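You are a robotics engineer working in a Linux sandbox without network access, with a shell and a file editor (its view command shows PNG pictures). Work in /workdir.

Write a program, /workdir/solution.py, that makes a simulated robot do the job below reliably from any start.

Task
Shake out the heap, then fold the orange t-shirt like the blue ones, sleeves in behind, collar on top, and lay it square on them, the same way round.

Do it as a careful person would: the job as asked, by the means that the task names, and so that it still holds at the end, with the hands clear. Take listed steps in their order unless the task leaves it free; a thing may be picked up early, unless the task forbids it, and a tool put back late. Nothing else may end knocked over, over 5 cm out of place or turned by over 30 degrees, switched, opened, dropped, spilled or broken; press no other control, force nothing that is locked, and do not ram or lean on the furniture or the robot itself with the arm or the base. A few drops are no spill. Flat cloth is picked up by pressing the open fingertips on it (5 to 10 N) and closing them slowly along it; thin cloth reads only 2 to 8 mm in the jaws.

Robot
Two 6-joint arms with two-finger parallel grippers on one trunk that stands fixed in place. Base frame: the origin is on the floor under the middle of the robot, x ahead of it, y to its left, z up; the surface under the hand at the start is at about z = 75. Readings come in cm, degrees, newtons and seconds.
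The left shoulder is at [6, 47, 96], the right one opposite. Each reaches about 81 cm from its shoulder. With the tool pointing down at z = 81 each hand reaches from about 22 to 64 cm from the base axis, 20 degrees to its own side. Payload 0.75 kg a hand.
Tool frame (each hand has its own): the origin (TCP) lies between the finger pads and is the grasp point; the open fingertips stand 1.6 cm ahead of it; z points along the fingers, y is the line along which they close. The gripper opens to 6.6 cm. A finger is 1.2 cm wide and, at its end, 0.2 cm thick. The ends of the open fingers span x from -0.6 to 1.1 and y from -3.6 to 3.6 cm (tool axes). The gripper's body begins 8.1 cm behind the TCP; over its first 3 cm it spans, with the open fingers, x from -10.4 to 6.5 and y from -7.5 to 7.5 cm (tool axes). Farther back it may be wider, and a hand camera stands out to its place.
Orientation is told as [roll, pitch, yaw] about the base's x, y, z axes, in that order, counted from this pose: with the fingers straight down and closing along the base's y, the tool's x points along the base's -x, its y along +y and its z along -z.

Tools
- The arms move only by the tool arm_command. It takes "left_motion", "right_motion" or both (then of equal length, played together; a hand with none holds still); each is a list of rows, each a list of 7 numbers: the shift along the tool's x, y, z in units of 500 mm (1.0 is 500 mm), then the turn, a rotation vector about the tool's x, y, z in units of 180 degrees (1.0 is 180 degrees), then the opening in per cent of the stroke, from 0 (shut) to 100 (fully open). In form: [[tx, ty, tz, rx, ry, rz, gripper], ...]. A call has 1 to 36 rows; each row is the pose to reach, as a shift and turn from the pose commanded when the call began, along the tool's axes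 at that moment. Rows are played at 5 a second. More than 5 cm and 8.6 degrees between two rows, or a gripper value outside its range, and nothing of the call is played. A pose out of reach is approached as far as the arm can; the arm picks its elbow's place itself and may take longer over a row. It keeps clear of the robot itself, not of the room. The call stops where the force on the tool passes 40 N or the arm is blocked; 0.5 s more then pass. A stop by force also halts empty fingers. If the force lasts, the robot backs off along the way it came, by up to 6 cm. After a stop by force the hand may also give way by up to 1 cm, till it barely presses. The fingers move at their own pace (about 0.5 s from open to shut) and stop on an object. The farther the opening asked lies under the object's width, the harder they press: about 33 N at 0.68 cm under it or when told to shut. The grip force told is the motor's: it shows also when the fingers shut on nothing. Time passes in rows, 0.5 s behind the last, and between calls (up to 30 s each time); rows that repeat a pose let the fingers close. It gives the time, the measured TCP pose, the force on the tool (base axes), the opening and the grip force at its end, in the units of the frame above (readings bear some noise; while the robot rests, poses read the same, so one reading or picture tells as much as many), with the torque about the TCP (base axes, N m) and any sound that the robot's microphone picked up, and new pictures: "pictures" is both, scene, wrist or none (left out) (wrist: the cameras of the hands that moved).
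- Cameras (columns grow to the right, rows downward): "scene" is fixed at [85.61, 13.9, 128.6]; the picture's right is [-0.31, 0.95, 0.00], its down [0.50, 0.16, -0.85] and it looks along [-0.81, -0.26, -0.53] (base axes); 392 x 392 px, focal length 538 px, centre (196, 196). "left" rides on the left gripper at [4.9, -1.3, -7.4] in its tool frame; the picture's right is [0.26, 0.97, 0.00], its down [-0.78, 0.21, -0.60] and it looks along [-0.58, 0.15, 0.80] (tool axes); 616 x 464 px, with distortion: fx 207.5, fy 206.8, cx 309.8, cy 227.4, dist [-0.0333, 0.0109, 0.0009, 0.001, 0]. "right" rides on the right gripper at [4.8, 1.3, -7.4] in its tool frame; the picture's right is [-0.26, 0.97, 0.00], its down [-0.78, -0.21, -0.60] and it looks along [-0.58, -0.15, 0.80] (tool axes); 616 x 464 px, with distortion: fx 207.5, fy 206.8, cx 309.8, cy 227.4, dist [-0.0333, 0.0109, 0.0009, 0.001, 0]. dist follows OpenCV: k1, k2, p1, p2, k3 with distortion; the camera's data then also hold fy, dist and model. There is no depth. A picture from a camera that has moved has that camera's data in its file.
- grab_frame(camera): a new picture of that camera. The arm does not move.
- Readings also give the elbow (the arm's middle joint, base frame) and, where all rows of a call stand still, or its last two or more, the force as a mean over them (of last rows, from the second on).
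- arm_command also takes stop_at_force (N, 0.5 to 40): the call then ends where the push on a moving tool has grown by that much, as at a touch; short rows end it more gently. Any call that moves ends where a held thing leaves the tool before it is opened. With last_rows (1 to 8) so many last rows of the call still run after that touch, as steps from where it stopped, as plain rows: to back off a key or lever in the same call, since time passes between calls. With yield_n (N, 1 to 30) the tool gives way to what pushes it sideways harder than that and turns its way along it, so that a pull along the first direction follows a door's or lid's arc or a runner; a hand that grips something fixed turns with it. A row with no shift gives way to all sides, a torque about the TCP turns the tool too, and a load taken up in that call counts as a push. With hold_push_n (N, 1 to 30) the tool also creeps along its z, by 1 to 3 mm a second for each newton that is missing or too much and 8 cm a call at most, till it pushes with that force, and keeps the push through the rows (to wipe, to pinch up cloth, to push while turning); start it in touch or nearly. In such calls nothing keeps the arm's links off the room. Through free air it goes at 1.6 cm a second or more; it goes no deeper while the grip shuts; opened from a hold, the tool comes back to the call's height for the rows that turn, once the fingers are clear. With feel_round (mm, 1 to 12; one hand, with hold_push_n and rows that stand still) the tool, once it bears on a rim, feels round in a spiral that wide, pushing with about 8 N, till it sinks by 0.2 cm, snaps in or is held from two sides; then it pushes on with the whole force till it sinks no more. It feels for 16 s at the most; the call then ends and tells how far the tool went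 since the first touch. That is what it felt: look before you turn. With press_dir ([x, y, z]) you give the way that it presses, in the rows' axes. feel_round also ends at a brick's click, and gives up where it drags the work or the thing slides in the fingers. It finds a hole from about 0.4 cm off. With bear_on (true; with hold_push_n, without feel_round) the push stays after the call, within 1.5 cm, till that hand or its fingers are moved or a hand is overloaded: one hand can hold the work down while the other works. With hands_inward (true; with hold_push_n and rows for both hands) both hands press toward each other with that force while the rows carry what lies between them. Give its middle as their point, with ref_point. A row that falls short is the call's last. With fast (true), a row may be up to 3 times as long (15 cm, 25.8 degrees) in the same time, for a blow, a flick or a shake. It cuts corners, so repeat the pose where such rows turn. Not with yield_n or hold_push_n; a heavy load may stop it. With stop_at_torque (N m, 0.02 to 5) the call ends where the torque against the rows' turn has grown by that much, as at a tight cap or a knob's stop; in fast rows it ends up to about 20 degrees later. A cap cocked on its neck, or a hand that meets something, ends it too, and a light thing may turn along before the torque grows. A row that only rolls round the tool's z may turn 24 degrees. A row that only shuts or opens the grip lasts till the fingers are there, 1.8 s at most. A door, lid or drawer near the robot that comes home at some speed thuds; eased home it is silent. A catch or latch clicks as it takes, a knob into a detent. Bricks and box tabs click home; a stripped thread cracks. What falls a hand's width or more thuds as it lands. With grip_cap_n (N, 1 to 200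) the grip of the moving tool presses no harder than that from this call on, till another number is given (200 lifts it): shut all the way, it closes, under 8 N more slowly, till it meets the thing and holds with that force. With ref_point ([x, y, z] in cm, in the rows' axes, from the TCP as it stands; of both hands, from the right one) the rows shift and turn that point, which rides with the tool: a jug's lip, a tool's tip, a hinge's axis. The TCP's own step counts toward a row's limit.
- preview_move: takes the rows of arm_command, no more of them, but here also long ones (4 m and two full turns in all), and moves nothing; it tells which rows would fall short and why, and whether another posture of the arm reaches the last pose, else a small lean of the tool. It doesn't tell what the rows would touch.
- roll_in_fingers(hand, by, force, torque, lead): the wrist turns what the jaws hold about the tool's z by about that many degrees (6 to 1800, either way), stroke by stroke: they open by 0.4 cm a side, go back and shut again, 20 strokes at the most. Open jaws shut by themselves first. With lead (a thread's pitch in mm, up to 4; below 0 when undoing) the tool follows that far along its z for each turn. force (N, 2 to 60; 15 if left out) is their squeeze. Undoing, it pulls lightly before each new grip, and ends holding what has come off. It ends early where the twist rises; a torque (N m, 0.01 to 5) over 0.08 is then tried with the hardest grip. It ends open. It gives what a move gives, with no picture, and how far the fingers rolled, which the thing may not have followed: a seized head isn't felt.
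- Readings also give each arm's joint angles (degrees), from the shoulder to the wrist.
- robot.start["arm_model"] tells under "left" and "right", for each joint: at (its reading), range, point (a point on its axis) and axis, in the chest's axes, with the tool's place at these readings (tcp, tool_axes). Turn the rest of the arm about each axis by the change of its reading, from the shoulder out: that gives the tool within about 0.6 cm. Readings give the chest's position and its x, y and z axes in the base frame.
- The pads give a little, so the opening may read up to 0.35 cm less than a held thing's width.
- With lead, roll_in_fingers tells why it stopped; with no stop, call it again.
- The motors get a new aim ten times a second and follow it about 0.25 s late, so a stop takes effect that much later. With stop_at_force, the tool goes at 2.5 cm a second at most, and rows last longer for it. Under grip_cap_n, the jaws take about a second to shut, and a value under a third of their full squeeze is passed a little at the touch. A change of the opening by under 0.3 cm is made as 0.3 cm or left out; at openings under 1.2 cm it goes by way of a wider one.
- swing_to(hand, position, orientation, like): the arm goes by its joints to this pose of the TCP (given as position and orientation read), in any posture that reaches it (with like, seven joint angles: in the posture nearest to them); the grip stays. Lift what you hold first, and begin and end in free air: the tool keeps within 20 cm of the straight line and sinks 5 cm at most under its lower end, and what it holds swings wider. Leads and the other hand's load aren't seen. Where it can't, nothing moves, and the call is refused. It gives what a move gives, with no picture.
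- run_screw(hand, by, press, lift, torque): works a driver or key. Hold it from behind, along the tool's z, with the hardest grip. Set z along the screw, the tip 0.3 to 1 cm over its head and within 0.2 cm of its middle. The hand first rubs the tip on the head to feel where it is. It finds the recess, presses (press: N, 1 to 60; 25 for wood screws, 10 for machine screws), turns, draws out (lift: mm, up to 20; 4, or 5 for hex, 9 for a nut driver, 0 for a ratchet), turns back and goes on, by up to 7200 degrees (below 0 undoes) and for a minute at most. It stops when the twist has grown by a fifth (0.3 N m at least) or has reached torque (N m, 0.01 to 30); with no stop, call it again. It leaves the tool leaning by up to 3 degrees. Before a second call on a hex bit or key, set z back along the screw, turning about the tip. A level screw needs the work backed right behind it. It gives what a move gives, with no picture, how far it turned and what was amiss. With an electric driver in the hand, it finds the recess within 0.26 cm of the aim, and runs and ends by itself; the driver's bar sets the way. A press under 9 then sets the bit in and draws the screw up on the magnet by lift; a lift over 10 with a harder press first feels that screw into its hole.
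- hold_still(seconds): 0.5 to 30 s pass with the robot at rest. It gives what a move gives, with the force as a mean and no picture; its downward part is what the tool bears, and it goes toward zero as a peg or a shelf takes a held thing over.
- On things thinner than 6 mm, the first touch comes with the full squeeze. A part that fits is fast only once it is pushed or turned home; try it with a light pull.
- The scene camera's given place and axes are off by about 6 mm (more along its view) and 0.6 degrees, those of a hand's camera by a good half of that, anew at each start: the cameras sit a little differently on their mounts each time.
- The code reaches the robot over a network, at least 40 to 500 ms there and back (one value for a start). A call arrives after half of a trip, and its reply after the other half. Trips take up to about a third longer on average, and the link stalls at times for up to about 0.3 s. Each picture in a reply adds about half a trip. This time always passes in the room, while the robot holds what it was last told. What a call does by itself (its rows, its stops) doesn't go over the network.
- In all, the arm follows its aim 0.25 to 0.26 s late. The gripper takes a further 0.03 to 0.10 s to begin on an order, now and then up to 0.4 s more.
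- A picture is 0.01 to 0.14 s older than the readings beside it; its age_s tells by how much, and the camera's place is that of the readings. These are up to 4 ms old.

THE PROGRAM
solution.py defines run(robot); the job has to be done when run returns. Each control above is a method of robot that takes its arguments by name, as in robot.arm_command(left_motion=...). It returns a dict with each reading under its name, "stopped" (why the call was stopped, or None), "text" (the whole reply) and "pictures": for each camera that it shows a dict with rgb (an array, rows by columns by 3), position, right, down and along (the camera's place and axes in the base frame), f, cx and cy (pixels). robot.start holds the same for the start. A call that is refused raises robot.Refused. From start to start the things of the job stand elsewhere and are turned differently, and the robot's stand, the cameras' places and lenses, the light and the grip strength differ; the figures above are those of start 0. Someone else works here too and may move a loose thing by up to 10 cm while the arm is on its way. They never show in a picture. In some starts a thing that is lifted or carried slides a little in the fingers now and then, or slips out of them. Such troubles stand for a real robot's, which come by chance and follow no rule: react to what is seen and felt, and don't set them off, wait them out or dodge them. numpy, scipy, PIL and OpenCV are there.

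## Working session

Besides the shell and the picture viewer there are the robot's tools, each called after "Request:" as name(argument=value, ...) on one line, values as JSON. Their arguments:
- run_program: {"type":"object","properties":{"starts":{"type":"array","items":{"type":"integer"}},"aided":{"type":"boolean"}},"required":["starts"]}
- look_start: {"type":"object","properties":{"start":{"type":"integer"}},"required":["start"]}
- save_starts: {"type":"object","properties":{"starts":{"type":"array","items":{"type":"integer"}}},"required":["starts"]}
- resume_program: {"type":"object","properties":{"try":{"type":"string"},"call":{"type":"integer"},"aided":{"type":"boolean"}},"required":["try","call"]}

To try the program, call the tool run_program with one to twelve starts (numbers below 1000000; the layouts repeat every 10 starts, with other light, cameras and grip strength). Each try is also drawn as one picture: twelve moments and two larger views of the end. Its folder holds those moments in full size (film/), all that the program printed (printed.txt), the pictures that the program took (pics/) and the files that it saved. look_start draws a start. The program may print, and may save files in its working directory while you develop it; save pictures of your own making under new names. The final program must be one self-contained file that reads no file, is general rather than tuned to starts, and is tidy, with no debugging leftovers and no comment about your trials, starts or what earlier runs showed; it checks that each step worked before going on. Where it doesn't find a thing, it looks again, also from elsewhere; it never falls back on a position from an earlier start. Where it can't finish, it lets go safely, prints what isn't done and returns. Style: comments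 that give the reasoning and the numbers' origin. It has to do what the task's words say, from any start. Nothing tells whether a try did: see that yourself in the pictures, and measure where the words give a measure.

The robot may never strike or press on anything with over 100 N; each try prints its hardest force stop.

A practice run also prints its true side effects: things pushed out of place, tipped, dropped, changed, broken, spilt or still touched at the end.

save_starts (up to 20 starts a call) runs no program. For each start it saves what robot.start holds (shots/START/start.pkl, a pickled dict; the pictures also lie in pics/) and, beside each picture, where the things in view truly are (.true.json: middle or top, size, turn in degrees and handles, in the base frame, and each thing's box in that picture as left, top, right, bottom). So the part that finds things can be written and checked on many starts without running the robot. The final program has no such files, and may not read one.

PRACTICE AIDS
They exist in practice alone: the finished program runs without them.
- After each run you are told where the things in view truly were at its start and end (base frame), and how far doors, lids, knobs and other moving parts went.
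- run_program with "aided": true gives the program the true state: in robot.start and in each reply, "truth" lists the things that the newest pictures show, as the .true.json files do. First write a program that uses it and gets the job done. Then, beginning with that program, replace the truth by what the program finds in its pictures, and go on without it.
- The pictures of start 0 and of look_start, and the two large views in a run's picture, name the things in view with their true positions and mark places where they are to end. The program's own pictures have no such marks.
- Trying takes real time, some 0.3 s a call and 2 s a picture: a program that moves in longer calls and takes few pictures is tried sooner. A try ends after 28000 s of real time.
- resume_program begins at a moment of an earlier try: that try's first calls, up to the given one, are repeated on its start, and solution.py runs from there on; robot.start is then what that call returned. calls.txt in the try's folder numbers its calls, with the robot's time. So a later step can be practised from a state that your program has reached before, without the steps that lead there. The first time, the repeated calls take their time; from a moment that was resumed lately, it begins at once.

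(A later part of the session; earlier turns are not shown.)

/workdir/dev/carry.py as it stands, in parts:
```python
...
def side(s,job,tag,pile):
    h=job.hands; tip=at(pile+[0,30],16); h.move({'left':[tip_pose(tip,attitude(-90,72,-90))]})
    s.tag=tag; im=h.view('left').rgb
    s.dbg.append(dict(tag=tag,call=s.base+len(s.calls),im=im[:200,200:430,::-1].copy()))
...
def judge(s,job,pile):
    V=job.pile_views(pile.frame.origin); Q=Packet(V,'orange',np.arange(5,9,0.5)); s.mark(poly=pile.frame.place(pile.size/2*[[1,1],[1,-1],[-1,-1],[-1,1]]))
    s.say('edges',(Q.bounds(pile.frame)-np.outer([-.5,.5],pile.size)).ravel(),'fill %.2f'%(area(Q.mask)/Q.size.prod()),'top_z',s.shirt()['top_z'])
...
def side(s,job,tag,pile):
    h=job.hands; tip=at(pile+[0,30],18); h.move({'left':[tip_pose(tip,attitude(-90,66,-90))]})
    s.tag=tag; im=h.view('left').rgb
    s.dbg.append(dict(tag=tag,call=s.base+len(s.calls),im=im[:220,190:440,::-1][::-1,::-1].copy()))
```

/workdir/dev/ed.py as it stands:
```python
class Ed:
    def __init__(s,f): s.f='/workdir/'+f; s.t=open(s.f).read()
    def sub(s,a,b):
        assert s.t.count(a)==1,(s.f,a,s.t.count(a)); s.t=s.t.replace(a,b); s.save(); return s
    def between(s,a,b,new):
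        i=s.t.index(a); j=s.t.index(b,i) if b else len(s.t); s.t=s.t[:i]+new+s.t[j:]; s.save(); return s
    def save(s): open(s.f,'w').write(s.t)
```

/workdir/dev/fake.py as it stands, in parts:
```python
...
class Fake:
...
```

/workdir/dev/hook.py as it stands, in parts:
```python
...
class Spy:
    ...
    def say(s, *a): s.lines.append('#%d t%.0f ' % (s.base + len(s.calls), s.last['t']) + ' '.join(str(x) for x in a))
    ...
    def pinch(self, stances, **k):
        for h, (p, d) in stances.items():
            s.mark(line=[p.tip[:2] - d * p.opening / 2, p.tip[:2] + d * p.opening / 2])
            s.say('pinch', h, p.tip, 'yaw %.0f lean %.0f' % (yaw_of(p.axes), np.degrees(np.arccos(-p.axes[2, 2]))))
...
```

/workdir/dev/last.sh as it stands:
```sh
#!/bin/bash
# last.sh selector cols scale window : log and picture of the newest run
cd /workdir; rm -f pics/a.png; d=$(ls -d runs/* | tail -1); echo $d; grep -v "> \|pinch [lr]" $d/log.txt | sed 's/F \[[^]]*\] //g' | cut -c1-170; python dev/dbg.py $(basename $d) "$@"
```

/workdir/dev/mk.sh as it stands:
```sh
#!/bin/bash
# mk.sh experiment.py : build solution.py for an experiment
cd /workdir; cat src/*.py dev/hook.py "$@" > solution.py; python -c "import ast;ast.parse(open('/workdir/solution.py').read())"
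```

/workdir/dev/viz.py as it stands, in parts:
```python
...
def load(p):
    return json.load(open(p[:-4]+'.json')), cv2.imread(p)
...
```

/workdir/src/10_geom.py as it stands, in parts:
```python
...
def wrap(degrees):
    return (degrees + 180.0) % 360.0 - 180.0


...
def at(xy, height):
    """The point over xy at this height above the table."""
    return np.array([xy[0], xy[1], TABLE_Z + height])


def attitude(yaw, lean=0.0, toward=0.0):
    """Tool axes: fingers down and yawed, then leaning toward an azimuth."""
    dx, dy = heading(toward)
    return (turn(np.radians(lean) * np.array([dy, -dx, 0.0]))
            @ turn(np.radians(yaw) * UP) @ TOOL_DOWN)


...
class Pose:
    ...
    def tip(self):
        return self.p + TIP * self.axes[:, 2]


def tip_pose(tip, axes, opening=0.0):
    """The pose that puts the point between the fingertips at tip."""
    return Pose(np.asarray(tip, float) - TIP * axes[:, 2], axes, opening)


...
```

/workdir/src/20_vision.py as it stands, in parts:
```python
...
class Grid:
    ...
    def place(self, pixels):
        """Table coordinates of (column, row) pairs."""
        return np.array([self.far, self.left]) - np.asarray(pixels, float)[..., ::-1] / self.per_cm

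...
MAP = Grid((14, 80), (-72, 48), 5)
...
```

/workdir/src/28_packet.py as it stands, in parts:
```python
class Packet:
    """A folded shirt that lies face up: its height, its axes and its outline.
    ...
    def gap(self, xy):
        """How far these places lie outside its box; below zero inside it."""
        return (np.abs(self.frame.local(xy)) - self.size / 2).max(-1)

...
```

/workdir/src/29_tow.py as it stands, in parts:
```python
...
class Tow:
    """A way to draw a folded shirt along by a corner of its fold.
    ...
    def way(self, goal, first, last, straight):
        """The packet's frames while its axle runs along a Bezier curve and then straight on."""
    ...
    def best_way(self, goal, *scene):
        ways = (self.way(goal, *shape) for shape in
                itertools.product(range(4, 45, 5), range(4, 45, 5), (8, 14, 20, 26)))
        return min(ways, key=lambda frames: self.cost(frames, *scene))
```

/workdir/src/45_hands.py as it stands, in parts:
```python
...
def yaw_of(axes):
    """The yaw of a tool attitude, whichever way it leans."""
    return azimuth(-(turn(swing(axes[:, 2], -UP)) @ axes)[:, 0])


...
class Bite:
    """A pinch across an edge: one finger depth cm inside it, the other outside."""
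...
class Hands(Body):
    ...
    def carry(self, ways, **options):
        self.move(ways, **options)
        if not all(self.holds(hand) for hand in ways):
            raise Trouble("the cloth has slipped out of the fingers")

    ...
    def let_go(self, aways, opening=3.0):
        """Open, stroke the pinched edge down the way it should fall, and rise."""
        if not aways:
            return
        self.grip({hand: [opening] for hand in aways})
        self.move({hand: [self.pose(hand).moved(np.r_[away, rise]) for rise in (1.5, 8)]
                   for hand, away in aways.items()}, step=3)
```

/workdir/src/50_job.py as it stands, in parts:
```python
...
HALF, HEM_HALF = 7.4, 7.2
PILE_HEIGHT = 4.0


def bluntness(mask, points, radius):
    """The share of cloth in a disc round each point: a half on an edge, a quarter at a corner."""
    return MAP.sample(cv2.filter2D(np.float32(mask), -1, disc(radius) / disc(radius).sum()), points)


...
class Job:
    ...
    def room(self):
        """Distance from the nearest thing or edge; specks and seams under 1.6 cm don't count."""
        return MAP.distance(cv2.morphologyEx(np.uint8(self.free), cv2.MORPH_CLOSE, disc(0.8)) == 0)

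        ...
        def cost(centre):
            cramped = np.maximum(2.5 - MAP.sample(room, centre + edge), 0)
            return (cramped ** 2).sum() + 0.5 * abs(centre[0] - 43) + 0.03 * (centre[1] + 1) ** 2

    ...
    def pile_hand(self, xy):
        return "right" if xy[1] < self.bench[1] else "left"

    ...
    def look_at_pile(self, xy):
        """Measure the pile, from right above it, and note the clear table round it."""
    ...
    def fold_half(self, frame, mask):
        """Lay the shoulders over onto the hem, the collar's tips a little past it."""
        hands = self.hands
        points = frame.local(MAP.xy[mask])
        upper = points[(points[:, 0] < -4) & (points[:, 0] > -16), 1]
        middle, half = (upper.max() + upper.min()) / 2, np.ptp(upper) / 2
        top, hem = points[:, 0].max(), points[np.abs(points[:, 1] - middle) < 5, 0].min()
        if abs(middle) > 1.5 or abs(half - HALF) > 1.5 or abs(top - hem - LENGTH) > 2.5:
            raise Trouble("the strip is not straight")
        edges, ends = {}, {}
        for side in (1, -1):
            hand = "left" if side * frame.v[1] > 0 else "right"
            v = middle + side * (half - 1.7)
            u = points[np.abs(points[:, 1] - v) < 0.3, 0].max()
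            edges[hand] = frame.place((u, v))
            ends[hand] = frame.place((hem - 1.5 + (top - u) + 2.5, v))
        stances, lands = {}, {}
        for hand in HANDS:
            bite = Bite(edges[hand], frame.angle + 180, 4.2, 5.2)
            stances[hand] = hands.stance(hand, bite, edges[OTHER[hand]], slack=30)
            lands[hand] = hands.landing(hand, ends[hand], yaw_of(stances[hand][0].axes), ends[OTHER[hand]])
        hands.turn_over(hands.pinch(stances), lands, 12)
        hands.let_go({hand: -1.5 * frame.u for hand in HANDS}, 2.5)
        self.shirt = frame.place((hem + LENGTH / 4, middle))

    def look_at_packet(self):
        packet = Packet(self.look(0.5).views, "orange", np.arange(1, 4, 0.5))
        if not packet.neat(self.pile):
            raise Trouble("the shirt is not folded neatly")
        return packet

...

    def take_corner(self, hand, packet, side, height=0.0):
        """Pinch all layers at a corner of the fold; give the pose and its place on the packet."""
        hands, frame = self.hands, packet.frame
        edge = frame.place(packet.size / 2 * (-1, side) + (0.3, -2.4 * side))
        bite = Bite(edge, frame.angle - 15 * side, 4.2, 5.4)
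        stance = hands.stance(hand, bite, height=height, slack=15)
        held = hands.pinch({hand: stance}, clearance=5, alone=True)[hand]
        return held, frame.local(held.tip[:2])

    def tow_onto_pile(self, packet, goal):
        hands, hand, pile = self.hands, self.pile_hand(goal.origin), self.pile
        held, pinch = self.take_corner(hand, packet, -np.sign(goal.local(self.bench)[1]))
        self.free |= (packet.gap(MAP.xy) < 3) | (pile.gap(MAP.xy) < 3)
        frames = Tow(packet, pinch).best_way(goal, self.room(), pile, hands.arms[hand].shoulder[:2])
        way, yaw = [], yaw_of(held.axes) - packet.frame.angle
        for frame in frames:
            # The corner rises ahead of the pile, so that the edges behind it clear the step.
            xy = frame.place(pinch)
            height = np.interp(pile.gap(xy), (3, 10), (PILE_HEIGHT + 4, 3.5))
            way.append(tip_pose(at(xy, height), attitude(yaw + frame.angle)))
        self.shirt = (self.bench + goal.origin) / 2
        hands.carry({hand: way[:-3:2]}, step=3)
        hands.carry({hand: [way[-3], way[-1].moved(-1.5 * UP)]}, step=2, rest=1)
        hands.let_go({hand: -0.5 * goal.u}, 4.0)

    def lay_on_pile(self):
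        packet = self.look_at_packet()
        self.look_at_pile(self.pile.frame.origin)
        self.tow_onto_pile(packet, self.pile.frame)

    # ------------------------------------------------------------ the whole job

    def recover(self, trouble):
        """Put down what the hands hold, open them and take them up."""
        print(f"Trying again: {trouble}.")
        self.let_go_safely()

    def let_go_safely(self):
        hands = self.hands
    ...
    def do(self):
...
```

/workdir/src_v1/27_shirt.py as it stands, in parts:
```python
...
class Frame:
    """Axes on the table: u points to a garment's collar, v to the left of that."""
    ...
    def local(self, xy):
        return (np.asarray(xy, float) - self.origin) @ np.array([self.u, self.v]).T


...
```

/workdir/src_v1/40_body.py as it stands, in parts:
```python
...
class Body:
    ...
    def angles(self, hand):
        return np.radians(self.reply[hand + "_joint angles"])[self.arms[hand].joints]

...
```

Request:
resume_program(try="032_start13", call=125, aided=true)

```text
start 13: the program ran to its end; ended at 323 s after 45 calls; force stops 0; side effects: none; picture: runs/033_start13/film.png
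truly, at the start (base frame, cm): orange t-shirt middle [33.4, -1.8, 77.1], its own corners (two of the hem, then the upper outer ends) [[28.3, -10.4, 75.2], [33.1, -8.3, 77.1], [43.6, -8.6, 75.3], [28.6, 6.9, 75.1]], the middle of its top edge [42.4, -3.7, 75.8], 27% lying open; test button middle [55.0, 12.0, 77.0], slid to -0.0 (shut 0.0, open 0.3); screwdriver middle [49.2, 26.3, 75.8], turned -70.0 degrees; battery tester middle [59.0, 12.0, 76.5], turned -90.0 degrees; folded blue t-shirt middle [32.2, -45.7, 78.0], turned -82.0 degrees; folded blue t-shirt middle [32.2, -46.1, 76.0], turned -85.0 degrees
truly, at the end (base frame, cm): orange t-shirt middle [32.8, -45.6, 80.3], its own corners (two of the hem, then the upper outer ends) [[38.3, -44.3, 80.3], [35.9, -47.5, 79.9], [34.2, -42.6, 81.6], [33.2, -38.4, 79.1]], the middle of its top edge [41.9, -45.1, 78.1], 28% lying open; folded blue t-shirt middle [30.3, -48.4, 78.0], turned -83.0 degrees; folded blue t-shirt middle [31.8, -46.7, 76.0], turned -85.0 degrees; artificial plant middle [53.3, -61.6, 78.1], turned -129.0 degrees
truly, parts that move: test button slides from 0 (shut) to 3 (open) mm: -0 at the start, -0 to -0 on the way, -0 at the end; green box lid turns from 0 (shut) to 115 (open) degrees: -0 at the start, -0 to -0 on the way, -0 at the end; charger switch slides from 0 (shut) to 14 (open) mm: 0 at the start, 0 to 0 on the way, 0 at the end
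real 224 s, robot 322 s, 45 calls, 15 pictures
```

```bash
cd /workdir; dev/last.sh "T('packet orange','side')" 4 11 "(14,16)"
```

```text
runs/033_start13
#125 t230 let go | r tip [ 25.8 -12.7  78. ] w 0.38
#133 t240 profile 5.8/-7.0 6.2/-8.3 6.5/-8.2 6.7/-8.0 6.8/-7.7 6.4/-7.1 5.8/-6.9 u -34.6..-0.3
#133 t240 landing left [22.4 -4.5 80. ] yaw -81 lean 30
#133 t240 landing right [ 25. -16.  78.] yaw 94 lean 30
#138 t250 pinched | l tip [51.1 -3.  76. ] w 0.62 | r tip [ 50.  -14.3  76.3] w 0.59
#139 t255 let go | l tip [23.  -4.8 81.6] w 0.38 | r tip [ 25.5 -16.   79.1] w 0.59
#147 t265 packet orange [28.4 -9.8] angle -169 size [15.8 15.6] top 2.5 star [-2.7  0.3] fill 0.92
#153 t278 packet blue [ 31.7 -45.6] angle 8 size [16.7 16. ] top 3.5 star [-4.9  0.7] fill 0.93
#158 t291 pinched | r tip [31.7 -4.9 76.2] w 0.78
#160 t302 let go | r tip [ 27.4 -50.8  81.5] w 0.70
#168 t317 packet orange [ 33.3 -45.4] angle 5 size [17.2 15.8] top 6.0 star [-3.5 -0.7] fill 0.93
#168 t317 edges [ 1.4  0.1  2.  -0. ] fill 0.93 top_z 82.8
3
```

View /workdir/pics/a.png

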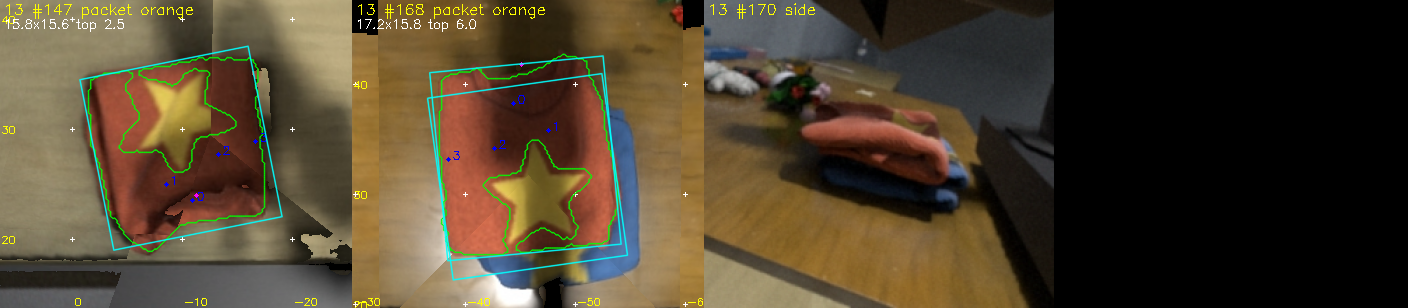

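```bash
cd /workdir; cat >> dev/carry.py <<'E'
def blue(s):
    return [(t['centre'][:2],t['yaw']) for t in s.truth or [] if 'blue' in t['name']]
def mk(o,a,size):
    p=Packet.__new__(Packet); p.frame=Frame(np.array(o,float),a); p.size=np.array(size); return p
def climb(s,job,packet,pinch,heights,straight=None,stops=(),step=2.5):
    """heights: (distance of the pinch from its goal, height)"""
    hands,hand,pile=job.hands,'right',job.pile; goal=pile.frame; held=hands.pose(hand)
    frames=Tow(packet,pinch).best_way(goal,job.room(),pile,hands.arms[hand].shoulder[:2])
    xy=np.array([f.place(pinch) for f in frames]); left=np.r_[np.cumsum(np.linalg.norm(np.diff(xy,axis=0),axis=1)[::-1])[::-1],0]
    yaw=round((yaw_of(held.axes)-packet.frame.angle)/15)*15; ang=np.degrees(np.unwrap(np.radians([f.angle for f in frames])))
    def pose(d): return tip_pose(at([np.interp(-d,-left,xy[:,i]) for i in (0,1)],np.interp(d,*np.array(heights).T)),attitude(yaw+np.interp(-d,-left,ang)))
    ds=list(np.arange(0,left[0]-3,3))[::-1]; way=[]
    s.say('angles',[(d,round(wrap(np.interp(-d,-left,ang)-goal.angle))) for d in (30,24,18,12,6)])
    for d in ds:
        way.append(pose(d))
        if d in stops or d==0:
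            hands.carry({hand:way},step=step+0.9,rest=1); way=[]
            if stops: side(s,job,'%d to go'%d,goal.origin+[3,3]); s.say(d,blue(s))
    hands.let_go({hand:-0.5*goal.u},4.0)
    judge(s,job,pile); s.say(blue(s))
E
cat > dev/y9.py <<'E'
RESUME=('033_start13',158)
def experiment(s,job):
    P=mk((28.4,-9.8),-169,(15.8,15.6))
    climb(s,job,P,-(P.size/2-[2.2,2.4]),[(0,6.5),(4,10),(10,14),(22,14),(36,3.5)],stops=(21,15,9,3))
E
dev/mk.sh dev/carry.py dev/y9.py
```

```text
(no output)
```

Request:
resume_program(try="033_start13", call=158, aided=true)

```text
start 13: the program ran to its end; ended at 333 s after 24 calls; force stops 0; side effects: none; picture: runs/034_start13/film.png
truly, at the start (base frame, cm): orange t-shirt middle [33.4, -1.8, 77.1], its own corners (two of the hem, then the upper outer ends) [[28.3, -10.4, 75.2], [33.1, -8.3, 77.1], [43.6, -8.6, 75.3], [28.6, 6.9, 75.1]], the middle of its top edge [42.4, -3.7, 75.8], 27% lying open; test button middle [55.0, 12.0, 77.0], slid to -0.0 (shut 0.0, open 0.3); screwdriver middle [49.2, 26.3, 75.8], turned -70.0 degrees; battery tester middle [59.0, 12.0, 76.5], turned -90.0 degrees; folded blue t-shirt middle [32.2, -45.7, 78.0], turned -82.0 degrees; folded blue t-shirt middle [32.2, -46.1, 76.0], turned -85.0 degrees
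truly, at the end (base frame, cm): orange t-shirt middle [32.6, -46.4, 80.5], its own corners (two of the hem, then the upper outer ends) [[38.2, -44.3, 80.2], [35.5, -48.3, 79.9], [34.7, -43.0, 80.9], [32.9, -38.5, 79.2]], the middle of its top edge [42.4, -46.3, 79.1], 29% lying open; folded blue t-shirt middle [32.2, -45.7, 78.0], turned -82.0 degrees; folded blue t-shirt middle [32.2, -46.1, 76.0], turned -85.0 degrees; artificial plant middle [53.3, -61.6, 78.1], turned -129.0 degrees
truly, parts that move: test button slides from 0 (shut) to 3 (open) mm: -0 at the start, -0 to -0 on the way, -0 at the end
real 174 s, robot 332 s, 24 calls, 8 pictures
```

```bash
cd /workdir; dev/last.sh "D" 3 11 "(14,16)"
```

```text
runs/034_start13
#158 t291 angles [(30, 35), (24, 20), (18, 7), (12, 0), (6, 0)]
#162 t304 21.0 [([32.2, -45.7], -82.0), ([32.2, -46.1], -85.0)]
#165 t307 15.0 [([32.2, -45.7], -82.0), ([32.2, -46.1], -85.0)]
#168 t310 9.0 [([32.2, -45.7], -82.0), ([32.2, -46.1], -85.0)]
#171 t313 3.0 [([32.2, -45.7], -82.0), ([32.2, -46.1], -85.0)]
#174 t316 0.0 [([32.2, -45.7], -82.0), ([32.2, -46.1], -85.0)]
#174 t316 let go | r tip [ 27.1 -51.7  81.7] w 0.70
#182 t332 packet orange [ 33.4 -46.2] angle 5 size [18.  16.6] top 5.5 star [-3.8 -1. ] fill 0.94
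#182 t332 edges [ 0.9 -1.   2.3 -0.5] fill 0.94 top_z 83.2
#182 t332 [([32.2, -45.7], -82.0), ([32.2, -46.1], -85.0)]
6
```

View /workdir/pics/a.png

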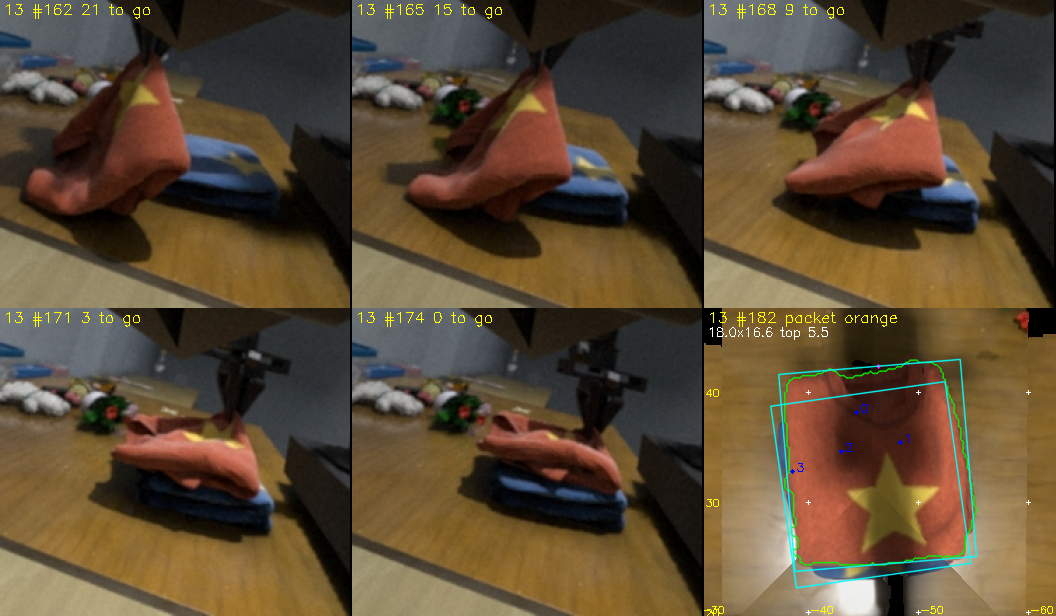

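```bash
cd /workdir; python - <<'E'
exec(open('/workdir/dev/ed.py').read())
Ed('src/50_job.py').between('    def take_corner(','    # ------------------------------------------------------------ the whole job','''    def take_corner(self, hand, packet, side, height=0.0):
        """Pinch all layers at a corner of the fold; give the pose and the tow from there."""
        hands, frame = self.hands, packet.frame
        edge = frame.place(packet.size / 2 * (-1, side) + (0.3, -2.4 * side))
        bite = Bite(edge, frame.angle - 15 * side, 4.2, 5.4)
        stance = hands.stance(hand, bite, height=height, slack=15)
        held = hands.pinch({hand: stance}, clearance=5, alone=True)[hand]
        # Let go, the gathered corner springs out to 2 cm from the fingertips.
        return held, Tow(packet, np.array([2.0 - packet.size[0] / 2, frame.local(held.tip[:2])[1]]))

    def tow_onto_pile(self, packet):
        hands, pile = self.hands, self.pile
        hand = self.pile_hand(pile.frame.origin)
        # Fold over fold: the collar's end is soft and its length less sure.
        goal = Frame(pile.frame.place(((packet.size[0] - pile.size[0]) / 2 - 0.4, 0)), pile.frame.angle)
        held, tow = self.take_corner(hand, packet, -np.sign(goal.local(self.bench)[1]))
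        self.free |= (packet.gap(MAP.xy) < 3) | (pile.gap(MAP.xy) < 3)
        frames = tow.best_way(goal, self.room(), pile, hands.arms[hand].shoulder[:2])
        self.shirt = (self.bench + goal.origin) / 2
        hands.carry({hand: tow.poses(frames, yaw_of(held.axes), CLIMB)}, step=3.4, rest=1)
        hands.let_go({hand: -0.5 * goal.u}, 4.0)

    def lay_on_pile(self):
        packet = self.look_at_packet()
        self.look_at_pile(self.pile.frame.origin)
        self.tow_onto_pile(packet)

''').sub('''PILE_HEIGHT = 4.0
''','''PILE_HEIGHT = 4.0

# The towed corner's height by the way it has still to go. At 14 cm the edges
# behind it clear the pile, so they don't shove the top shirt, while the last
# corner still rests on the table, so the layers don't fall apart.
CLIMB = [(0, PILE_HEIGHT + 2.5), (4, 10), (10, 14), (22, 14), (36, 3.5)]
''').sub("hem - 1.5 + (top - u) + 2.5","hem - 1.2 + (top - u) + 2.5")
Ed('src/29_tow.py').sub('''        return min(ways, key=lambda frames: self.cost(frames, *scene))
''','''        return min(ways, key=lambda frames: self.cost(frames, *scene))

    def poses(self, frames, yaw, heights):
        """The hand's poses, 3 cm apart, from this yaw on; heights go by the way still to go."""
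        places = np.array([frame.place(self.pinch) for frame in frames[::-1]])
        to_go = np.r_[0, np.cumsum(np.linalg.norm(np.diff(places, axis=0), axis=1))]
        yaws = yaw + np.unwrap([frame.angle - frames[0].angle for frame in frames], period=360)[::-1]
        marks = np.arange(0, to_go[-1] - 2, 3)[::-1]
        xs, ys, yaws = (np.interp(marks, to_go, values) for values in (*places.T, yaws))
        return [tip_pose(at((x, y), height), attitude(turned))
                for x, y, turned, height in zip(xs, ys, yaws, np.interp(marks, *np.transpose(heights)))]
''')
E
cat > dev/y7.py <<'E'
def experiment(s,job):
    job.do(); judge(s,job,job.pile); s.say(blue(s)); side(s,job,'side',job.pile.frame.origin)
E
dev/mk.sh dev/carry.py dev/y7.py; python - <<'E'
exec(open('/workdir/dev/common.py').read()); exec(open('/workdir/dev/carry.py').read())
from fake import Fake
room=pickle.load(open('dev/room3.pkl','rb'))[0]
for o,a,po,pa in (((28.4,-9.8),-169,(31.7,-45.6),8),((51,-1),3,(42,-32),0),((33,-1),178,(42,-44.5),-12),((33,-1),178,(42,-32),0)):
    f=Fake(globals(),3); j=Job(f); j.free=room>0; j.bench=np.array([41,-8.]); j.pile=mk(po,pa,(16.7,16)); j.tow_onto_pile(mk(o,a,(17,16))); print(f.t,j.hands.pose('right').tip,np.degrees(j.hands.angles('right')))
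E
```

```text
20.7 [ 25.21 -51.49  89.5 ] [-13.18 -23.17 142.82   0.04  60.38  53.76]
17.6 [ 34.75 -36.93  89.5 ] [ 19.3   -2.61 122.95  -0.06  59.66 -85.71]
21.1 [ 33.88 -47.82  89.5 ] [ -1.69  -7.14 128.08   0.05  59.06  85.24]
20.3 [ 34.75 -36.93  89.5 ] [ 19.28  -2.6  122.95   0.05  59.65  94.21]
```

Request:
run_program(starts=[20,21,22,23,24,25,26,27,28,29], aided=true)

```text
start 20: the program ran to its end; ended at 317 s after 172 calls; force stops 0; side effects: none; picture: runs/035_start20/film.png
truly, at the start (base frame, cm): orange t-shirt middle [41.2, -8.8, 77.1], its own corners (two of the hem, then the upper outer ends) [[38.5, -18.5, 75.2], [42.6, -15.2, 77.1], [52.8, -12.7, 75.3], [34.2, -1.7, 75.1]], the middle of its top edge [50.3, -8.3, 75.8], 27% lying open; folded blue t-shirt middle [42.1, -44.4, 78.0], turned -102.0 degrees; folded blue t-shirt middle [41.6, -46.0, 76.0], turned -105.0 degrees
truly, at the end (base frame, cm): orange t-shirt middle [42.0, -44.3, 80.7], its own corners (two of the hem, then the upper outer ends) [[48.0, -41.4, 80.0], [44.7, -47.1, 80.2], [47.1, -42.2, 80.4], [46.0, -46.0, 79.7]], the middle of its top edge [50.4, -47.6, 79.2], 27% lying open; folded blue t-shirt middle [42.1, -44.4, 78.0], turned -102.0 degrees; folded blue t-shirt middle [41.6, -46.0, 76.0], turned -105.0 degrees
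truly, parts that move: test button slides from 0 (shut) to 3 (open) mm: -0 at the start, -0 to -0 on the way, -0 at the end; charger switch slides from 0 (shut) to 14 (open) mm: 0 at the start, 0 to 0 on the way, 0 at the end; tester spring slides from 0 (shut) to 3 (open) mm: -0 at the start, -0 to -0 on the way, -0 at the end; green box lid turns from 0 (shut) to 115 (open) degrees: -0 at the start, -0 to -0 on the way, -0 at the end
real 1256 s, robot 317 s, 172 calls, 52 pictures

start 21: the program ran to its end; ended at 298 s after 163 calls; force stops 0; side effects: none; picture: runs/035_start21/film.png
truly, at the start (base frame, cm): orange t-shirt middle [41.1, -3.7, 77.1], its own corners (two of the hem, then the upper outer ends) [[35.8, -12.2, 75.2], [40.7, -10.2, 77.1], [51.2, -10.7, 75.3], [36.5, 5.1, 75.1]], the middle of its top edge [50.1, -5.7, 75.8], 27% lying open; folded blue t-shirt middle [42.7, -41.7, 78.0], turned -88.0 degrees; folded blue t-shirt middle [42.5, -42.6, 76.0], turned -91.0 degrees; test button middle [65.0, 12.0, 77.0], slid to -0.0 (shut 0.0, open 0.3); screwdriver middle [59.2, 26.3, 75.8], turned -70.0 degrees; battery tester middle [69.0, 12.0, 76.5], turned -90.0 degrees; artificial plant middle [63.3, -61.6, 78.1], turned -129.0 degrees
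truly, at the end (base frame, cm): orange t-shirt middle [41.0, -41.3, 80.5], its own corners (two of the hem, then the upper outer ends) [[46.7, -39.2, 79.8], [46.0, -43.0, 79.8], [44.8, -37.4, 80.7], [44.9, -43.5, 80.5]], the middle of its top edge [49.8, -41.0, 79.2], 27% lying open; folded blue t-shirt middle [42.7, -41.8, 78.0], turned -88.0 degrees; folded blue t-shirt middle [42.5, -42.6, 76.0], turned -91.0 degrees
truly, parts that move: test button slides from 0 (shut) to 3 (open) mm: -0 at the start, -0 to -0 on the way, -0 at the end; charger switch slides from 0 (shut) to 14 (open) mm: 0 at the start, 0 to 0 on the way, 0 at the end; green box lid turns from 0 (shut) to 115 (open) degrees: -0 at the start, -0 to -0 on the way, -0 at the end
real 1080 s, robot 298 s, 163 calls, 48 pictures

start 22: the program ran to its end; ended at 298 s after 172 calls; force stops 0; side effects: none; picture: runs/035_start22/film.png
truly, at the start (base frame, cm): orange t-shirt middle [39.3, 1.2, 77.1], its own corners (two of the hem, then the upper outer ends) [[36.9, -8.6, 75.2], [40.9, -5.2, 77.1], [51.1, -2.4, 75.3], [32.1, 8.1, 75.1]], the middle of its top edge [48.4, 2.0, 75.8], 27% lying open; folded blue t-shirt middle [42.5, -31.9, 78.0], turned -89.0 degrees; folded blue t-shirt middle [42.2, -32.8, 76.0], turned -91.0 degrees; screwdriver middle [59.2, 36.3, 75.8], turned -70.0 degrees; test button middle [65.0, 22.0, 77.0], slid to -0.0 (shut 0.0, open 0.3); battery tester middle [69.0, 22.0, 76.5], turned -90.0 degrees
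truly, at the end (base frame, cm): orange t-shirt middle [40.5, -31.7, 80.7], its own corners (two of the hem, then the upper outer ends) [[48.1, -28.3, 79.7], [42.2, -33.8, 80.2], [44.3, -28.5, 80.8], [43.5, -33.5, 80.1]], the middle of its top edge [49.7, -32.9, 79.6], 27% lying open; folded blue t-shirt middle [42.5, -31.9, 78.0], turned -89.0 degrees; folded blue t-shirt middle [42.2, -32.8, 76.0], turned -91.0 degrees
truly, parts that move: test button slides from 0 (shut) to 3 (open) mm: -0 at the start, -0 to -0 on the way, -0 at the end; tester spring slides from 0 (shut) to 3 (open) mm: -0 at the start, -0 to -0 on the way, -0 at the end; green box lid turns from 0 (shut) to 115 (open) degrees: -0 at the start, -0 to -0 on the way, -0 at the end
real 1192 s, robot 297 s, 172 calls, 52 pictures

start 23: the program ran to its end; ended at 273 s after 153 calls; force stops 0; side effects: none; picture: runs/035_start23/film.png
truly, at the start (base frame, cm): orange t-shirt middle [33.4, -1.8, 77.1], its own corners (two of the hem, then the upper outer ends) [[28.3, -10.4, 75.2], [33.1, -8.3, 77.1], [43.6, -8.6, 75.3], [28.6, 6.9, 75.1]], the middle of its top edge [42.4, -3.7, 75.8], 27% lying open; folded blue t-shirt middle [32.2, -45.6, 78.0], turned -82.0 degrees; folded blue t-shirt middle [32.2, -46.1, 76.0], turned -85.0 degrees; test button middle [55.0, 12.0, 77.0], slid to -0.0 (shut 0.0, open 0.3); tester spring middle [57.6, 14.5, 77.5], slid to -0.0 (shut 0.0, open 0.3); battery tester middle [59.0, 12.0, 76.5], turned -90.0 degrees; screwdriver middle [49.2, 26.3, 75.8], turned -70.0 degrees; artificial plant middle [53.3, -61.6, 78.1], turned -129.0 degrees
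truly, at the end (base frame, cm): orange t-shirt middle [30.7, -44.9, 80.5], its own corners (two of the hem, then the upper outer ends) [[37.0, -38.3, 79.6], [36.1, -46.6, 80.0], [31.5, -42.0, 81.2], [35.8, -43.1, 79.8]], the middle of its top edge [38.8, -43.4, 80.5], 27% lying open; folded blue t-shirt middle [32.2, -45.6, 78.0], turned -82.0 degrees; artificial plant middle [53.3, -61.6, 78.1], turned -129.0 degrees
truly, parts that move: test button slides from 0 (shut) to 3 (open) mm: -0 at the start, -0 to -0 on the way, -0 at the end; tester spring slides from 0 (shut) to 3 (open) mm: -0 at the start, -0 to -0 on the way, -0 at the end; charger switch slides from 0 (shut) to 14 (open) mm: 0 at the start, 0 to 0 on the way, 0 at the end; green box lid turns from 0 (shut) to 115 (open) degrees: -0 at the start, -0 to -0 on the way, -0 at the end; tester needle turns from 0 (shut) to 85 (open) degrees: 0 at the start, 0 to 0 on the way, 0 at the end
FAILED Trouble('no print shows on the orange shirt')
real 1006 s, robot 272 s, 153 calls, 47 pictures

start 24: the program ran to its end; ended at 249 s after 138 calls; force stops 0; side effects: none; picture: runs/035_start24/film.png
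truly, at the start (base frame, cm): orange t-shirt middle [37.1, -12.4, 77.1], its own corners (two of the hem, then the upper outer ends) [[28.7, -17.8, 75.2], [33.9, -18.1, 77.1], [43.2, -23.1, 75.3], [36.8, -2.4, 75.1]], the middle of its top edge [44.3, -18.1, 75.8], 27% lying open; screwdriver middle [54.2, 21.3, 75.8], turned -70.0 degrees; test button middle [60.0, 7.0, 77.0], slid to -0.0 (shut 0.0, open 0.3); battery tester middle [64.0, 7.0, 76.5], turned -90.0 degrees; folded blue t-shirt middle [37.6, -47.3, 78.0], turned -85.0 degrees; folded blue t-shirt middle [37.6, -48.0, 76.0], turned -88.0 degrees
truly, at the end (base frame, cm): orange t-shirt middle [43.9, -10.6, 75.4], its own corners (two of the hem, then the upper outer ends) [[27.6, -24.3, 76.1], [25.9, -0.5, 75.3], [49.4, 9.9, 75.7], [53.0, -29.4, 76.3]], the middle of its top edge [59.4, -8.8, 75.2], 96% lying open; folded blue t-shirt middle [37.6, -47.3, 78.0], turned -85.0 degrees; folded blue t-shirt middle [37.6, -48.0, 76.0], turned -88.0 degrees; screwdriver middle [54.2, 21.3, 75.8], turned -70.0 degrees
truly, parts that move: test button slides from 0 (shut) to 3 (open) mm: -0 at the start, -0 to -0 on the way, -0 at the end; charger switch slides from 0 (shut) to 14 (open) mm: 0 at the start, 0 to 0 on the way, 0 at the end; green box lid turns from 0 (shut) to 115 (open) degrees: -0 at the start, -0 to -0 on the way, -0 at the end; tester spring slides from 0 (shut) to 3 (open) mm: -0 at the start, -0 to -0 on the way, -0 at the end
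FAILED Trouble('no print shows on the orange shirt')
real 834 s, robot 248 s, 138 calls, 44 pictures

start 25: the program ran to its end; ended at 289 s after 163 calls; force stops 0; side effects: none; picture: runs/035_start25/film.png
truly, at the start (base frame, cm): orange t-shirt middle [30.0, -9.9, 77.1], its own corners (two of the hem, then the upper outer ends) [[25.6, -18.9, 75.2], [30.3, -16.4, 77.1], [40.8, -15.8, 75.3], [24.5, -1.6, 75.1]], the middle of its top edge [39.1, -11.0, 75.8], 26% lying open; folded blue t-shirt middle [31.1, -44.5, 78.0], turned -94.0 degrees; folded blue t-shirt middle [30.7, -45.8, 76.0], turned -97.0 degrees; test button middle [55.0, 12.0, 77.0], slid to -0.0 (shut 0.0, open 0.3); tester spring middle [57.6, 14.5, 77.5], slid to -0.0 (shut 0.0, open 0.3); screwdriver middle [49.2, 26.3, 75.8], turned -70.0 degrees; battery tester middle [59.0, 12.0, 76.5], turned -90.0 degrees
truly, at the end (base frame, cm): orange t-shirt middle [29.4, -44.5, 80.4], its own corners (two of the hem, then the upper outer ends) [[35.9, -44.3, 80.0], [33.3, -47.3, 79.9], [30.8, -41.7, 80.1], [31.8, -46.9, 79.8]], the middle of its top edge [38.0, -46.9, 79.2], 27% lying open; folded blue t-shirt middle [31.1, -44.5, 78.0], turned -94.0 degrees; folded blue t-shirt middle [30.7, -45.8, 76.0], turned -97.0 degrees
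truly, parts that move: test button slides from 0 (shut) to 3 (open) mm: -0 at the start, -0 to -0 on the way, -0 at the end; tester spring slides from 0 (shut) to 3 (open) mm: -0 at the start, -0 to -0 on the way, -0 at the end; charger switch slides from 0 (shut) to 14 (open) mm: 0 at the start, 0 to 0 on the way, 0 at the end; green box lid turns from 0 (shut) to 115 (open) degrees: -0 at the start, -0 to -0 on the way, -0 at the end
real 1166 s, robot 289 s, 163 calls, 48 pictures

start 26: the program ran to its end; ended at 649 s after 346 calls; force stops 0; side effects: none; picture: runs/035_start26/film.png
truly, at the start (base frame, cm): orange t-shirt middle [47.7, 0.0, 77.1], its own corners (two of the hem, then the upper outer ends) [[38.9, -4.8, 75.2], [44.2, -5.5, 77.1], [53.1, -11.0, 75.3], [48.0, 10.0, 75.1]], the middle of its top edge [54.6, -6.1, 75.8], 27% lying open; folded blue t-shirt middle [41.9, -31.6, 78.0], turned -86.0 degrees; folded blue t-shirt middle [41.9, -32.4, 76.0], turned -89.0 degrees; test button middle [65.0, 22.0, 77.0], slid to -0.0 (shut 0.0, open 0.3); screwdriver middle [59.2, 36.3, 75.8], turned -70.0 degrees
truly, at the end (base frame, cm): orange t-shirt middle [39.0, -28.6, 80.1], its own corners (two of the hem, then the upper outer ends) [[42.9, -25.6, 80.3], [44.4, -32.7, 79.9], [41.0, -25.5, 80.5], [43.4, -22.8, 76.3]], the middle of its top edge [46.2, -26.6, 79.4], 29% lying open; folded blue t-shirt middle [41.9, -31.6, 78.0], turned -86.0 degrees; folded blue t-shirt middle [41.9, -32.4, 76.0], turned -89.0 degrees
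truly, parts that move: test button slides from 0 (shut) to 3 (open) mm: -0 at the start, -0 to -0 on the way, -0 at the end; tester spring slides from 0 (shut) to 3 (open) mm: -0 at the start, -0 to -0 on the way, -0 at the end; tester needle turns from 0 (shut) to 85 (open) degrees: 0 at the start, 0 to 0 on the way, 0 at the end; green box lid turns from 0 (shut) to 115 (open) degrees: -0 at the start, -0 to -0 on the way, -0 at the end
real 2250 s, robot 649 s, 346 calls, 94 pictures

start 27: the program ran to its end; ended at 549 s after 322 calls; force stops 0; side effects: none; picture: runs/035_start27/film.png
truly, at the start (base frame, cm): orange t-shirt middle [36.0, -2.5, 77.1], its own corners (two of the hem, then the upper outer ends) [[29.5, -10.1, 75.2], [34.6, -8.8, 77.1], [44.9, -10.9, 75.3], [32.7, 7.0, 75.1]], the middle of its top edge [44.5, -5.8, 75.8], 26% lying open; folded blue t-shirt middle [37.8, -41.3, 78.0], turned -79.0 degrees; test button middle [55.0, 12.0, 77.0], slid to -0.0 (shut 0.0, open 0.3); folded blue t-shirt middle [37.8, -41.6, 76.0], turned -82.0 degrees; tester spring middle [57.6, 14.5, 77.5], slid to -0.0 (shut 0.0, open 0.3); battery tester middle [59.0, 12.0, 76.5], turned -90.0 degrees; screwdriver middle [49.2, 26.3, 75.8], turned -70.0 degrees
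truly, at the end (base frame, cm): orange t-shirt middle [36.3, -41.8, 80.4], its own corners (two of the hem, then the upper outer ends) [[42.5, -36.7, 79.7], [40.2, -41.9, 79.9], [40.9, -40.6, 80.1], [34.9, -33.2, 79.4]], the middle of its top edge [45.2, -41.3, 79.3], 29% lying open; test button middle [55.0, 12.0, 77.0], slid to -0.0 (shut 0.0, open 0.3); battery tester middle [59.0, 12.0, 76.5], turned -90.0 degrees; folded blue t-shirt middle [37.8, -41.3, 78.0], turned -79.0 degrees; folded blue t-shirt middle [37.8, -41.6, 76.0], turned -82.0 degrees; artificial plant middle [53.3, -61.6, 78.1], turned -129.0 degrees
truly, parts that move: test button slides from 0 (shut) to 3 (open) mm: -0 at the start, -0 to -0 on the way, -0 at the end; tester spring slides from 0 (shut) to 3 (open) mm: -0 at the start, -0 to -0 on the way, -0 at the end; charger switch slides from 0 (shut) to 14 (open) mm: 0 at the start, 0 to 0 on the way, 0 at the end; green box lid turns from 0 (shut) to 115 (open) degrees: -0 at the start, -0 to -0 on the way, -0 at the end; tester needle turns from 0 (shut) to 85 (open) degrees: 0 at the start, 0 to 0 on the way, 0 at the end
real 1976 s, robot 549 s, 322 calls, 84 pictures

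start 28: the program ran to its end; ended at 2156 s after 1154 calls; force stops 0; side effects: bear tee is still touched; picture: runs/035_start28/film.png
truly, at the start (base frame, cm): orange t-shirt middle [49.6, 5.9, 77.1], its own corners (two of the hem, then the upper outer ends) [[43.7, -2.2, 75.2], [48.7, -0.6, 77.1], [59.2, -1.8, 75.3], [45.6, 15.0, 75.1]], the middle of its top edge [58.4, 3.2, 75.8], 26% lying open; folded blue t-shirt middle [42.2, -33.2, 78.0], turned -83.0 degrees; folded blue t-shirt middle [42.2, -33.7, 76.0], turned -86.0 degrees
truly, at the end (base frame, cm): orange t-shirt middle [46.1, 3.4, 75.8], its own corners (two of the hem, then the upper outer ends) [[60.1, 14.2, 75.2], [62.1, -3.4, 76.5], [39.9, 8.6, 76.6], [39.0, 2.2, 76.8]], the middle of its top edge [30.9, 2.7, 75.2], 53% lying open; test button middle [65.0, 22.0, 77.0], slid to -0.0 (shut 0.0, open 0.3); battery tester middle [69.0, 22.0, 76.5], turned -90.0 degrees; tester spring middle [67.6, 24.5, 77.5], slid to -0.0 (shut 0.0, open 0.3); folded blue t-shirt middle [42.2, -33.2, 78.0], turned -83.0 degrees; rechargeable battery middle [83.0, 23.4, 75.9], turned -84.0 degrees; folded blue t-shirt middle [42.2, -33.7, 76.0], turned -86.0 degrees; green box lid middle [84.7, 22.9, 77.8], turned to -0.0 degrees (shut 0.0, open 115.0); green box middle [85.0, 23.0, 76.1], turned -84.0 degrees; rechargeable battery middle [85.0, 23.0, 75.9], turned -84.0 degrees; rechargeable battery middle [87.1, 22.6, 75.9], turned -84.0 degrees; screwdriver middle [59.2, 36.3, 75.8], turned -70.0 degrees; battery charger middle [78.0, 37.0, 76.9], turned -90.0 degrees
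truly, parts that move: test button slides from 0 (shut) to 3 (open) mm: -0 at the start, -0 to -0 on the way, -0 at the end; charger switch slides from 0 (shut) to 14 (open) mm: 0 at the start, 0 to 0 on the way, 0 at the end; green box lid turns from 0 (shut) to 115 (open) degrees: -0 at the start, -0 to -0 on the way, -0 at the end; tester spring slides from 0 (shut) to 3 (open) mm: -0 at the start, -0 to -0 on the way, -0 at the end
FAILED Trouble('the right hand cannot reach [61. -3. 78.]')
real 8522 s, robot 2156 s, 1154 calls, 259 pictures

start 29: the program ran to its end; ended at 1167 s after 608 calls; force stops 0; side effects: bear tee is still touched; picture: runs/035_start29/film.png
truly, at the start (base frame, cm): orange t-shirt middle [36.6, -18.4, 77.1], its own corners (two of the hem, then the upper outer ends) [[29.4, -25.4, 75.2], [34.6, -24.7, 77.1], [44.7, -27.7, 75.3], [34.2, -8.8, 75.1]], the middle of its top edge [44.7, -22.6, 75.8], 27% lying open; test button middle [55.0, 2.0, 77.0], slid to -0.0 (shut 0.0, open 0.3); battery tester middle [59.0, 2.0, 76.5], turned -90.0 degrees; screwdriver middle [49.2, 16.3, 75.8], turned -70.0 degrees; folded blue t-shirt middle [32.3, -52.3, 78.0], turned -81.0 degrees; folded blue t-shirt middle [32.3, -52.7, 76.0], turned -84.0 degrees; charger switch middle [65.0, 19.4, 77.9], slid to 0.0 (shut 0.0, open 1.4); battery charger middle [68.0, 17.0, 76.9], turned -90.0 degrees; rechargeable battery middle [72.9, 3.4, 75.9], turned -84.0 degrees
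truly, at the end (base frame, cm): orange t-shirt middle [37.0, -26.9, 76.5], its own corners (two of the hem, then the upper outer ends) [[34.4, -40.2, 75.7], [36.8, -20.3, 76.4], [34.7, -11.7, 75.0], [32.7, -32.3, 75.1]], the middle of its top edge [31.1, -24.9, 75.2], 37% lying open; test button middle [52.8, 6.1, 77.0], slid to -0.0 (shut 0.0, open 0.3); battery tester middle [56.4, 4.4, 76.5], turned -115.0 degrees; screwdriver middle [49.2, 16.3, 75.8], turned -70.0 degrees; folded blue t-shirt middle [32.3, -52.3, 78.0], turned -81.0 degrees; folded blue t-shirt middle [32.3, -52.7, 76.0], turned -84.0 degrees; battery charger middle [68.0, 17.0, 76.9], turned -90.0 degrees
truly, parts that move: test button slides from 0 (shut) to 3 (open) mm: -0 at the start, -0 to -0 on the way, -0 at the end; charger switch slides from 0 (shut) to 14 (open) mm: 0 at the start, 0 to 0 on the way, 0 at the end; green box lid turns from 0 (shut) to 115 (open) degrees: -0 at the start, -0 to -0 on the way, -0 at the end; tester needle turns from 0 (shut) to 85 (open) degrees: 0 at the start, 0 to 0 on the way, 0 at the end; tester spring slides from 0 (shut) to 3 (open) mm: -0 at the start, -0 to -0 on the way, -0 at the end
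FAILED Trouble('the left hand cannot reach [ 36. -12.  78.]')
real 4956 s, robot 1167 s, 608 calls, 139 pictures
```

```bash
cd /workdir; for k in 20 21 22 23 25 26 27; do echo == $k; grep "PRINT Try\|profile\|packet orange\|edges\|FAILED [a-z]" runs/035_start$k/log.txt | cut -c1-130 | tail -9; done; python dev/dbg.py 035_start20,035_start21,035_start22,035_start23,035_start25,035_start26,035_start27 "[e for e in D if 'views' in e][-1:]" 4 12 "(13,14)"
```

```text
== 20
#135 t235 profile 7.4/-6.2 7.5/-7.1 7.7/-6.9 7.6/-7.2 7.4/-7.2 6.8/-7.2 6.7/-7.1 u -34.2..0.2
#149 t262 packet orange [31.4 -1.1] angle -179 size [18.8 16.1] top 2.0 star [-3.3 -0.8] fill 0.94
#170 t313 packet orange [ 43.4 -43.8] angle -21 size [17.6 16.4] top 6.5 star [-3.9 -1. ] fill 0.85
#170 t313 edges [-0.3  0.3  1.   0.6] fill 0.85 top_z 83.2
== 21
#126 t222 profile 7.0/-7.2 7.1/-7.5 7.1/-7.2 7.0/-6.8 6.6/-7.3 5.9/-7.3 5.3/-7.1 u -33.4..0.2
#140 t246 packet orange [33.  -1.2] angle -179 size [16.1 15. ] top 3.0 star [-4.2 -0.5] fill 0.93
#161 t294 packet orange [ 41.8 -40.4] angle 3 size [16.1 14.7] top 7.0 star [-4.6 -0.6] fill 0.93
#161 t294 edges [-0.6  1.5 -1.1  0.4] fill 0.93 top_z 83.2
== 22
#135 t222 profile 7.0/-6.7 7.4/-7.5 7.2/-7.3 7.3/-7.4 7.5/-7.6 7.2/-7.3 6.8/-7.1 u -34.4..0.3
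#149 t248 packet orange [31.8 -3.3] angle -174 size [17.2 15.9] top 3.0 star [-4.2 -0.1] fill 0.89
#170 t294 packet orange [ 41.7 -32.1] angle -7 size [16.6 15.7] top 6.5 star [-4.5 -0.1] fill 0.89
#170 t294 edges [-1.6  0.3 -1.2 -0. ] fill 0.89 top_z 83.6
== 23
#118 t203 profile 5.6/-8.4 6.3/-7.9 6.8/-7.4 7.1/-7.3 7.0/-7.4 6.9/-7.3 6.9/-7.1 u -34.3..0.1
#132 t225 packet orange [30.3 -7.3] angle -178 size [16.7 15.9] top 2.5 star [-4.4 -0.4] fill 0.89
#153 t272 FAILED no print shows on the orange shirt
== 25
#126 t214 profile 5.2/-7.2 5.8/-7.6 6.4/-7.6 6.8/-7.2 7.4/-7.0 7.0/-6.6 6.4/-6.1 u -33.6..0.2
#140 t237 packet orange [30.5 -9.2] angle -174 size [16.4 15.3] top 3.0 star [-4.  -0.6] fill 0.90
#161 t285 packet orange [ 29.4 -44.9] angle -13 size [16.7 15.8] top 5.5 star [-4.4 -0.9] fill 0.91
#161 t285 edges [-0.7 -0.1 -0.2 -0.1] fill 0.91 top_z 82.8
== 26
#126 t228 profile 7.0/-7.2 7.4/-6.8 7.6/-6.3 7.4/-6.7 7.5/-7.1 6.9/-6.8 6.3/-6.5 u -33.4..0.4
#140 t257 packet orange [31.2 -3.7] angle -169 size [17.6 17.3] top 3.0 star [-4.2 -1.2] fill 0.82
#140 t257 PRINT Trying again: the shirt is not folded neatly.
#161 t298 PRINT Trying again: the right hand cannot pinch at [45. 34.].
#309 t570 profile 7.0/-8.6 7.6/-7.9 8.2/-6.1 8.6/-7.3 8.5/-6.9 7.7/-6.5 6.9/-0.1 u -32.5..0.4
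#323 t594 packet orange [34.4 -1.8] angle -170 size [14.1 17.6] top 3.0 star [-3.3 -0.3] fill 0.86
#344 t645 packet orange [ 38.8 -28.7] angle 10 size [15.7 18.7] top 7.0 star [-4.5 -0.9] fill 0.79
#344 t645 edges [-1.4  1.4 -2.7  5. ] fill 0.79 top_z 83.5
== 27
#126 t208 profile 5.9/-6.1 6.4/-7.2 7.0/-7.4 7.2/-7.6 7.7/-7.5 7.7/-6.5 7.3/-6.3 u -34.1..0.1
#126 t208 PRINT Trying again: the left hand cannot pinch at [58. -3.].
#285 t477 profile 7.2/-7.6 7.2/-7.9 7.1/-7.9 7.1/-8.1 7.1/-7.9 6.4/-7.4 5.9/-6.9 u -33.8..0.3
#299 t499 packet orange [32.6 -8.1] angle -178 size [16.3 16.2] top 2.5 star [-4.3  0.2] fill 0.91
#320 t545 packet orange [ 37.2 -42. ] angle 5 size [16.9 17.3] top 6.0 star [-4.3  0. ] fill 0.91
#320 t545 edges [-0.7 -0.8 -0.5  0.3] fill 0.91 top_z 82.9
7
```

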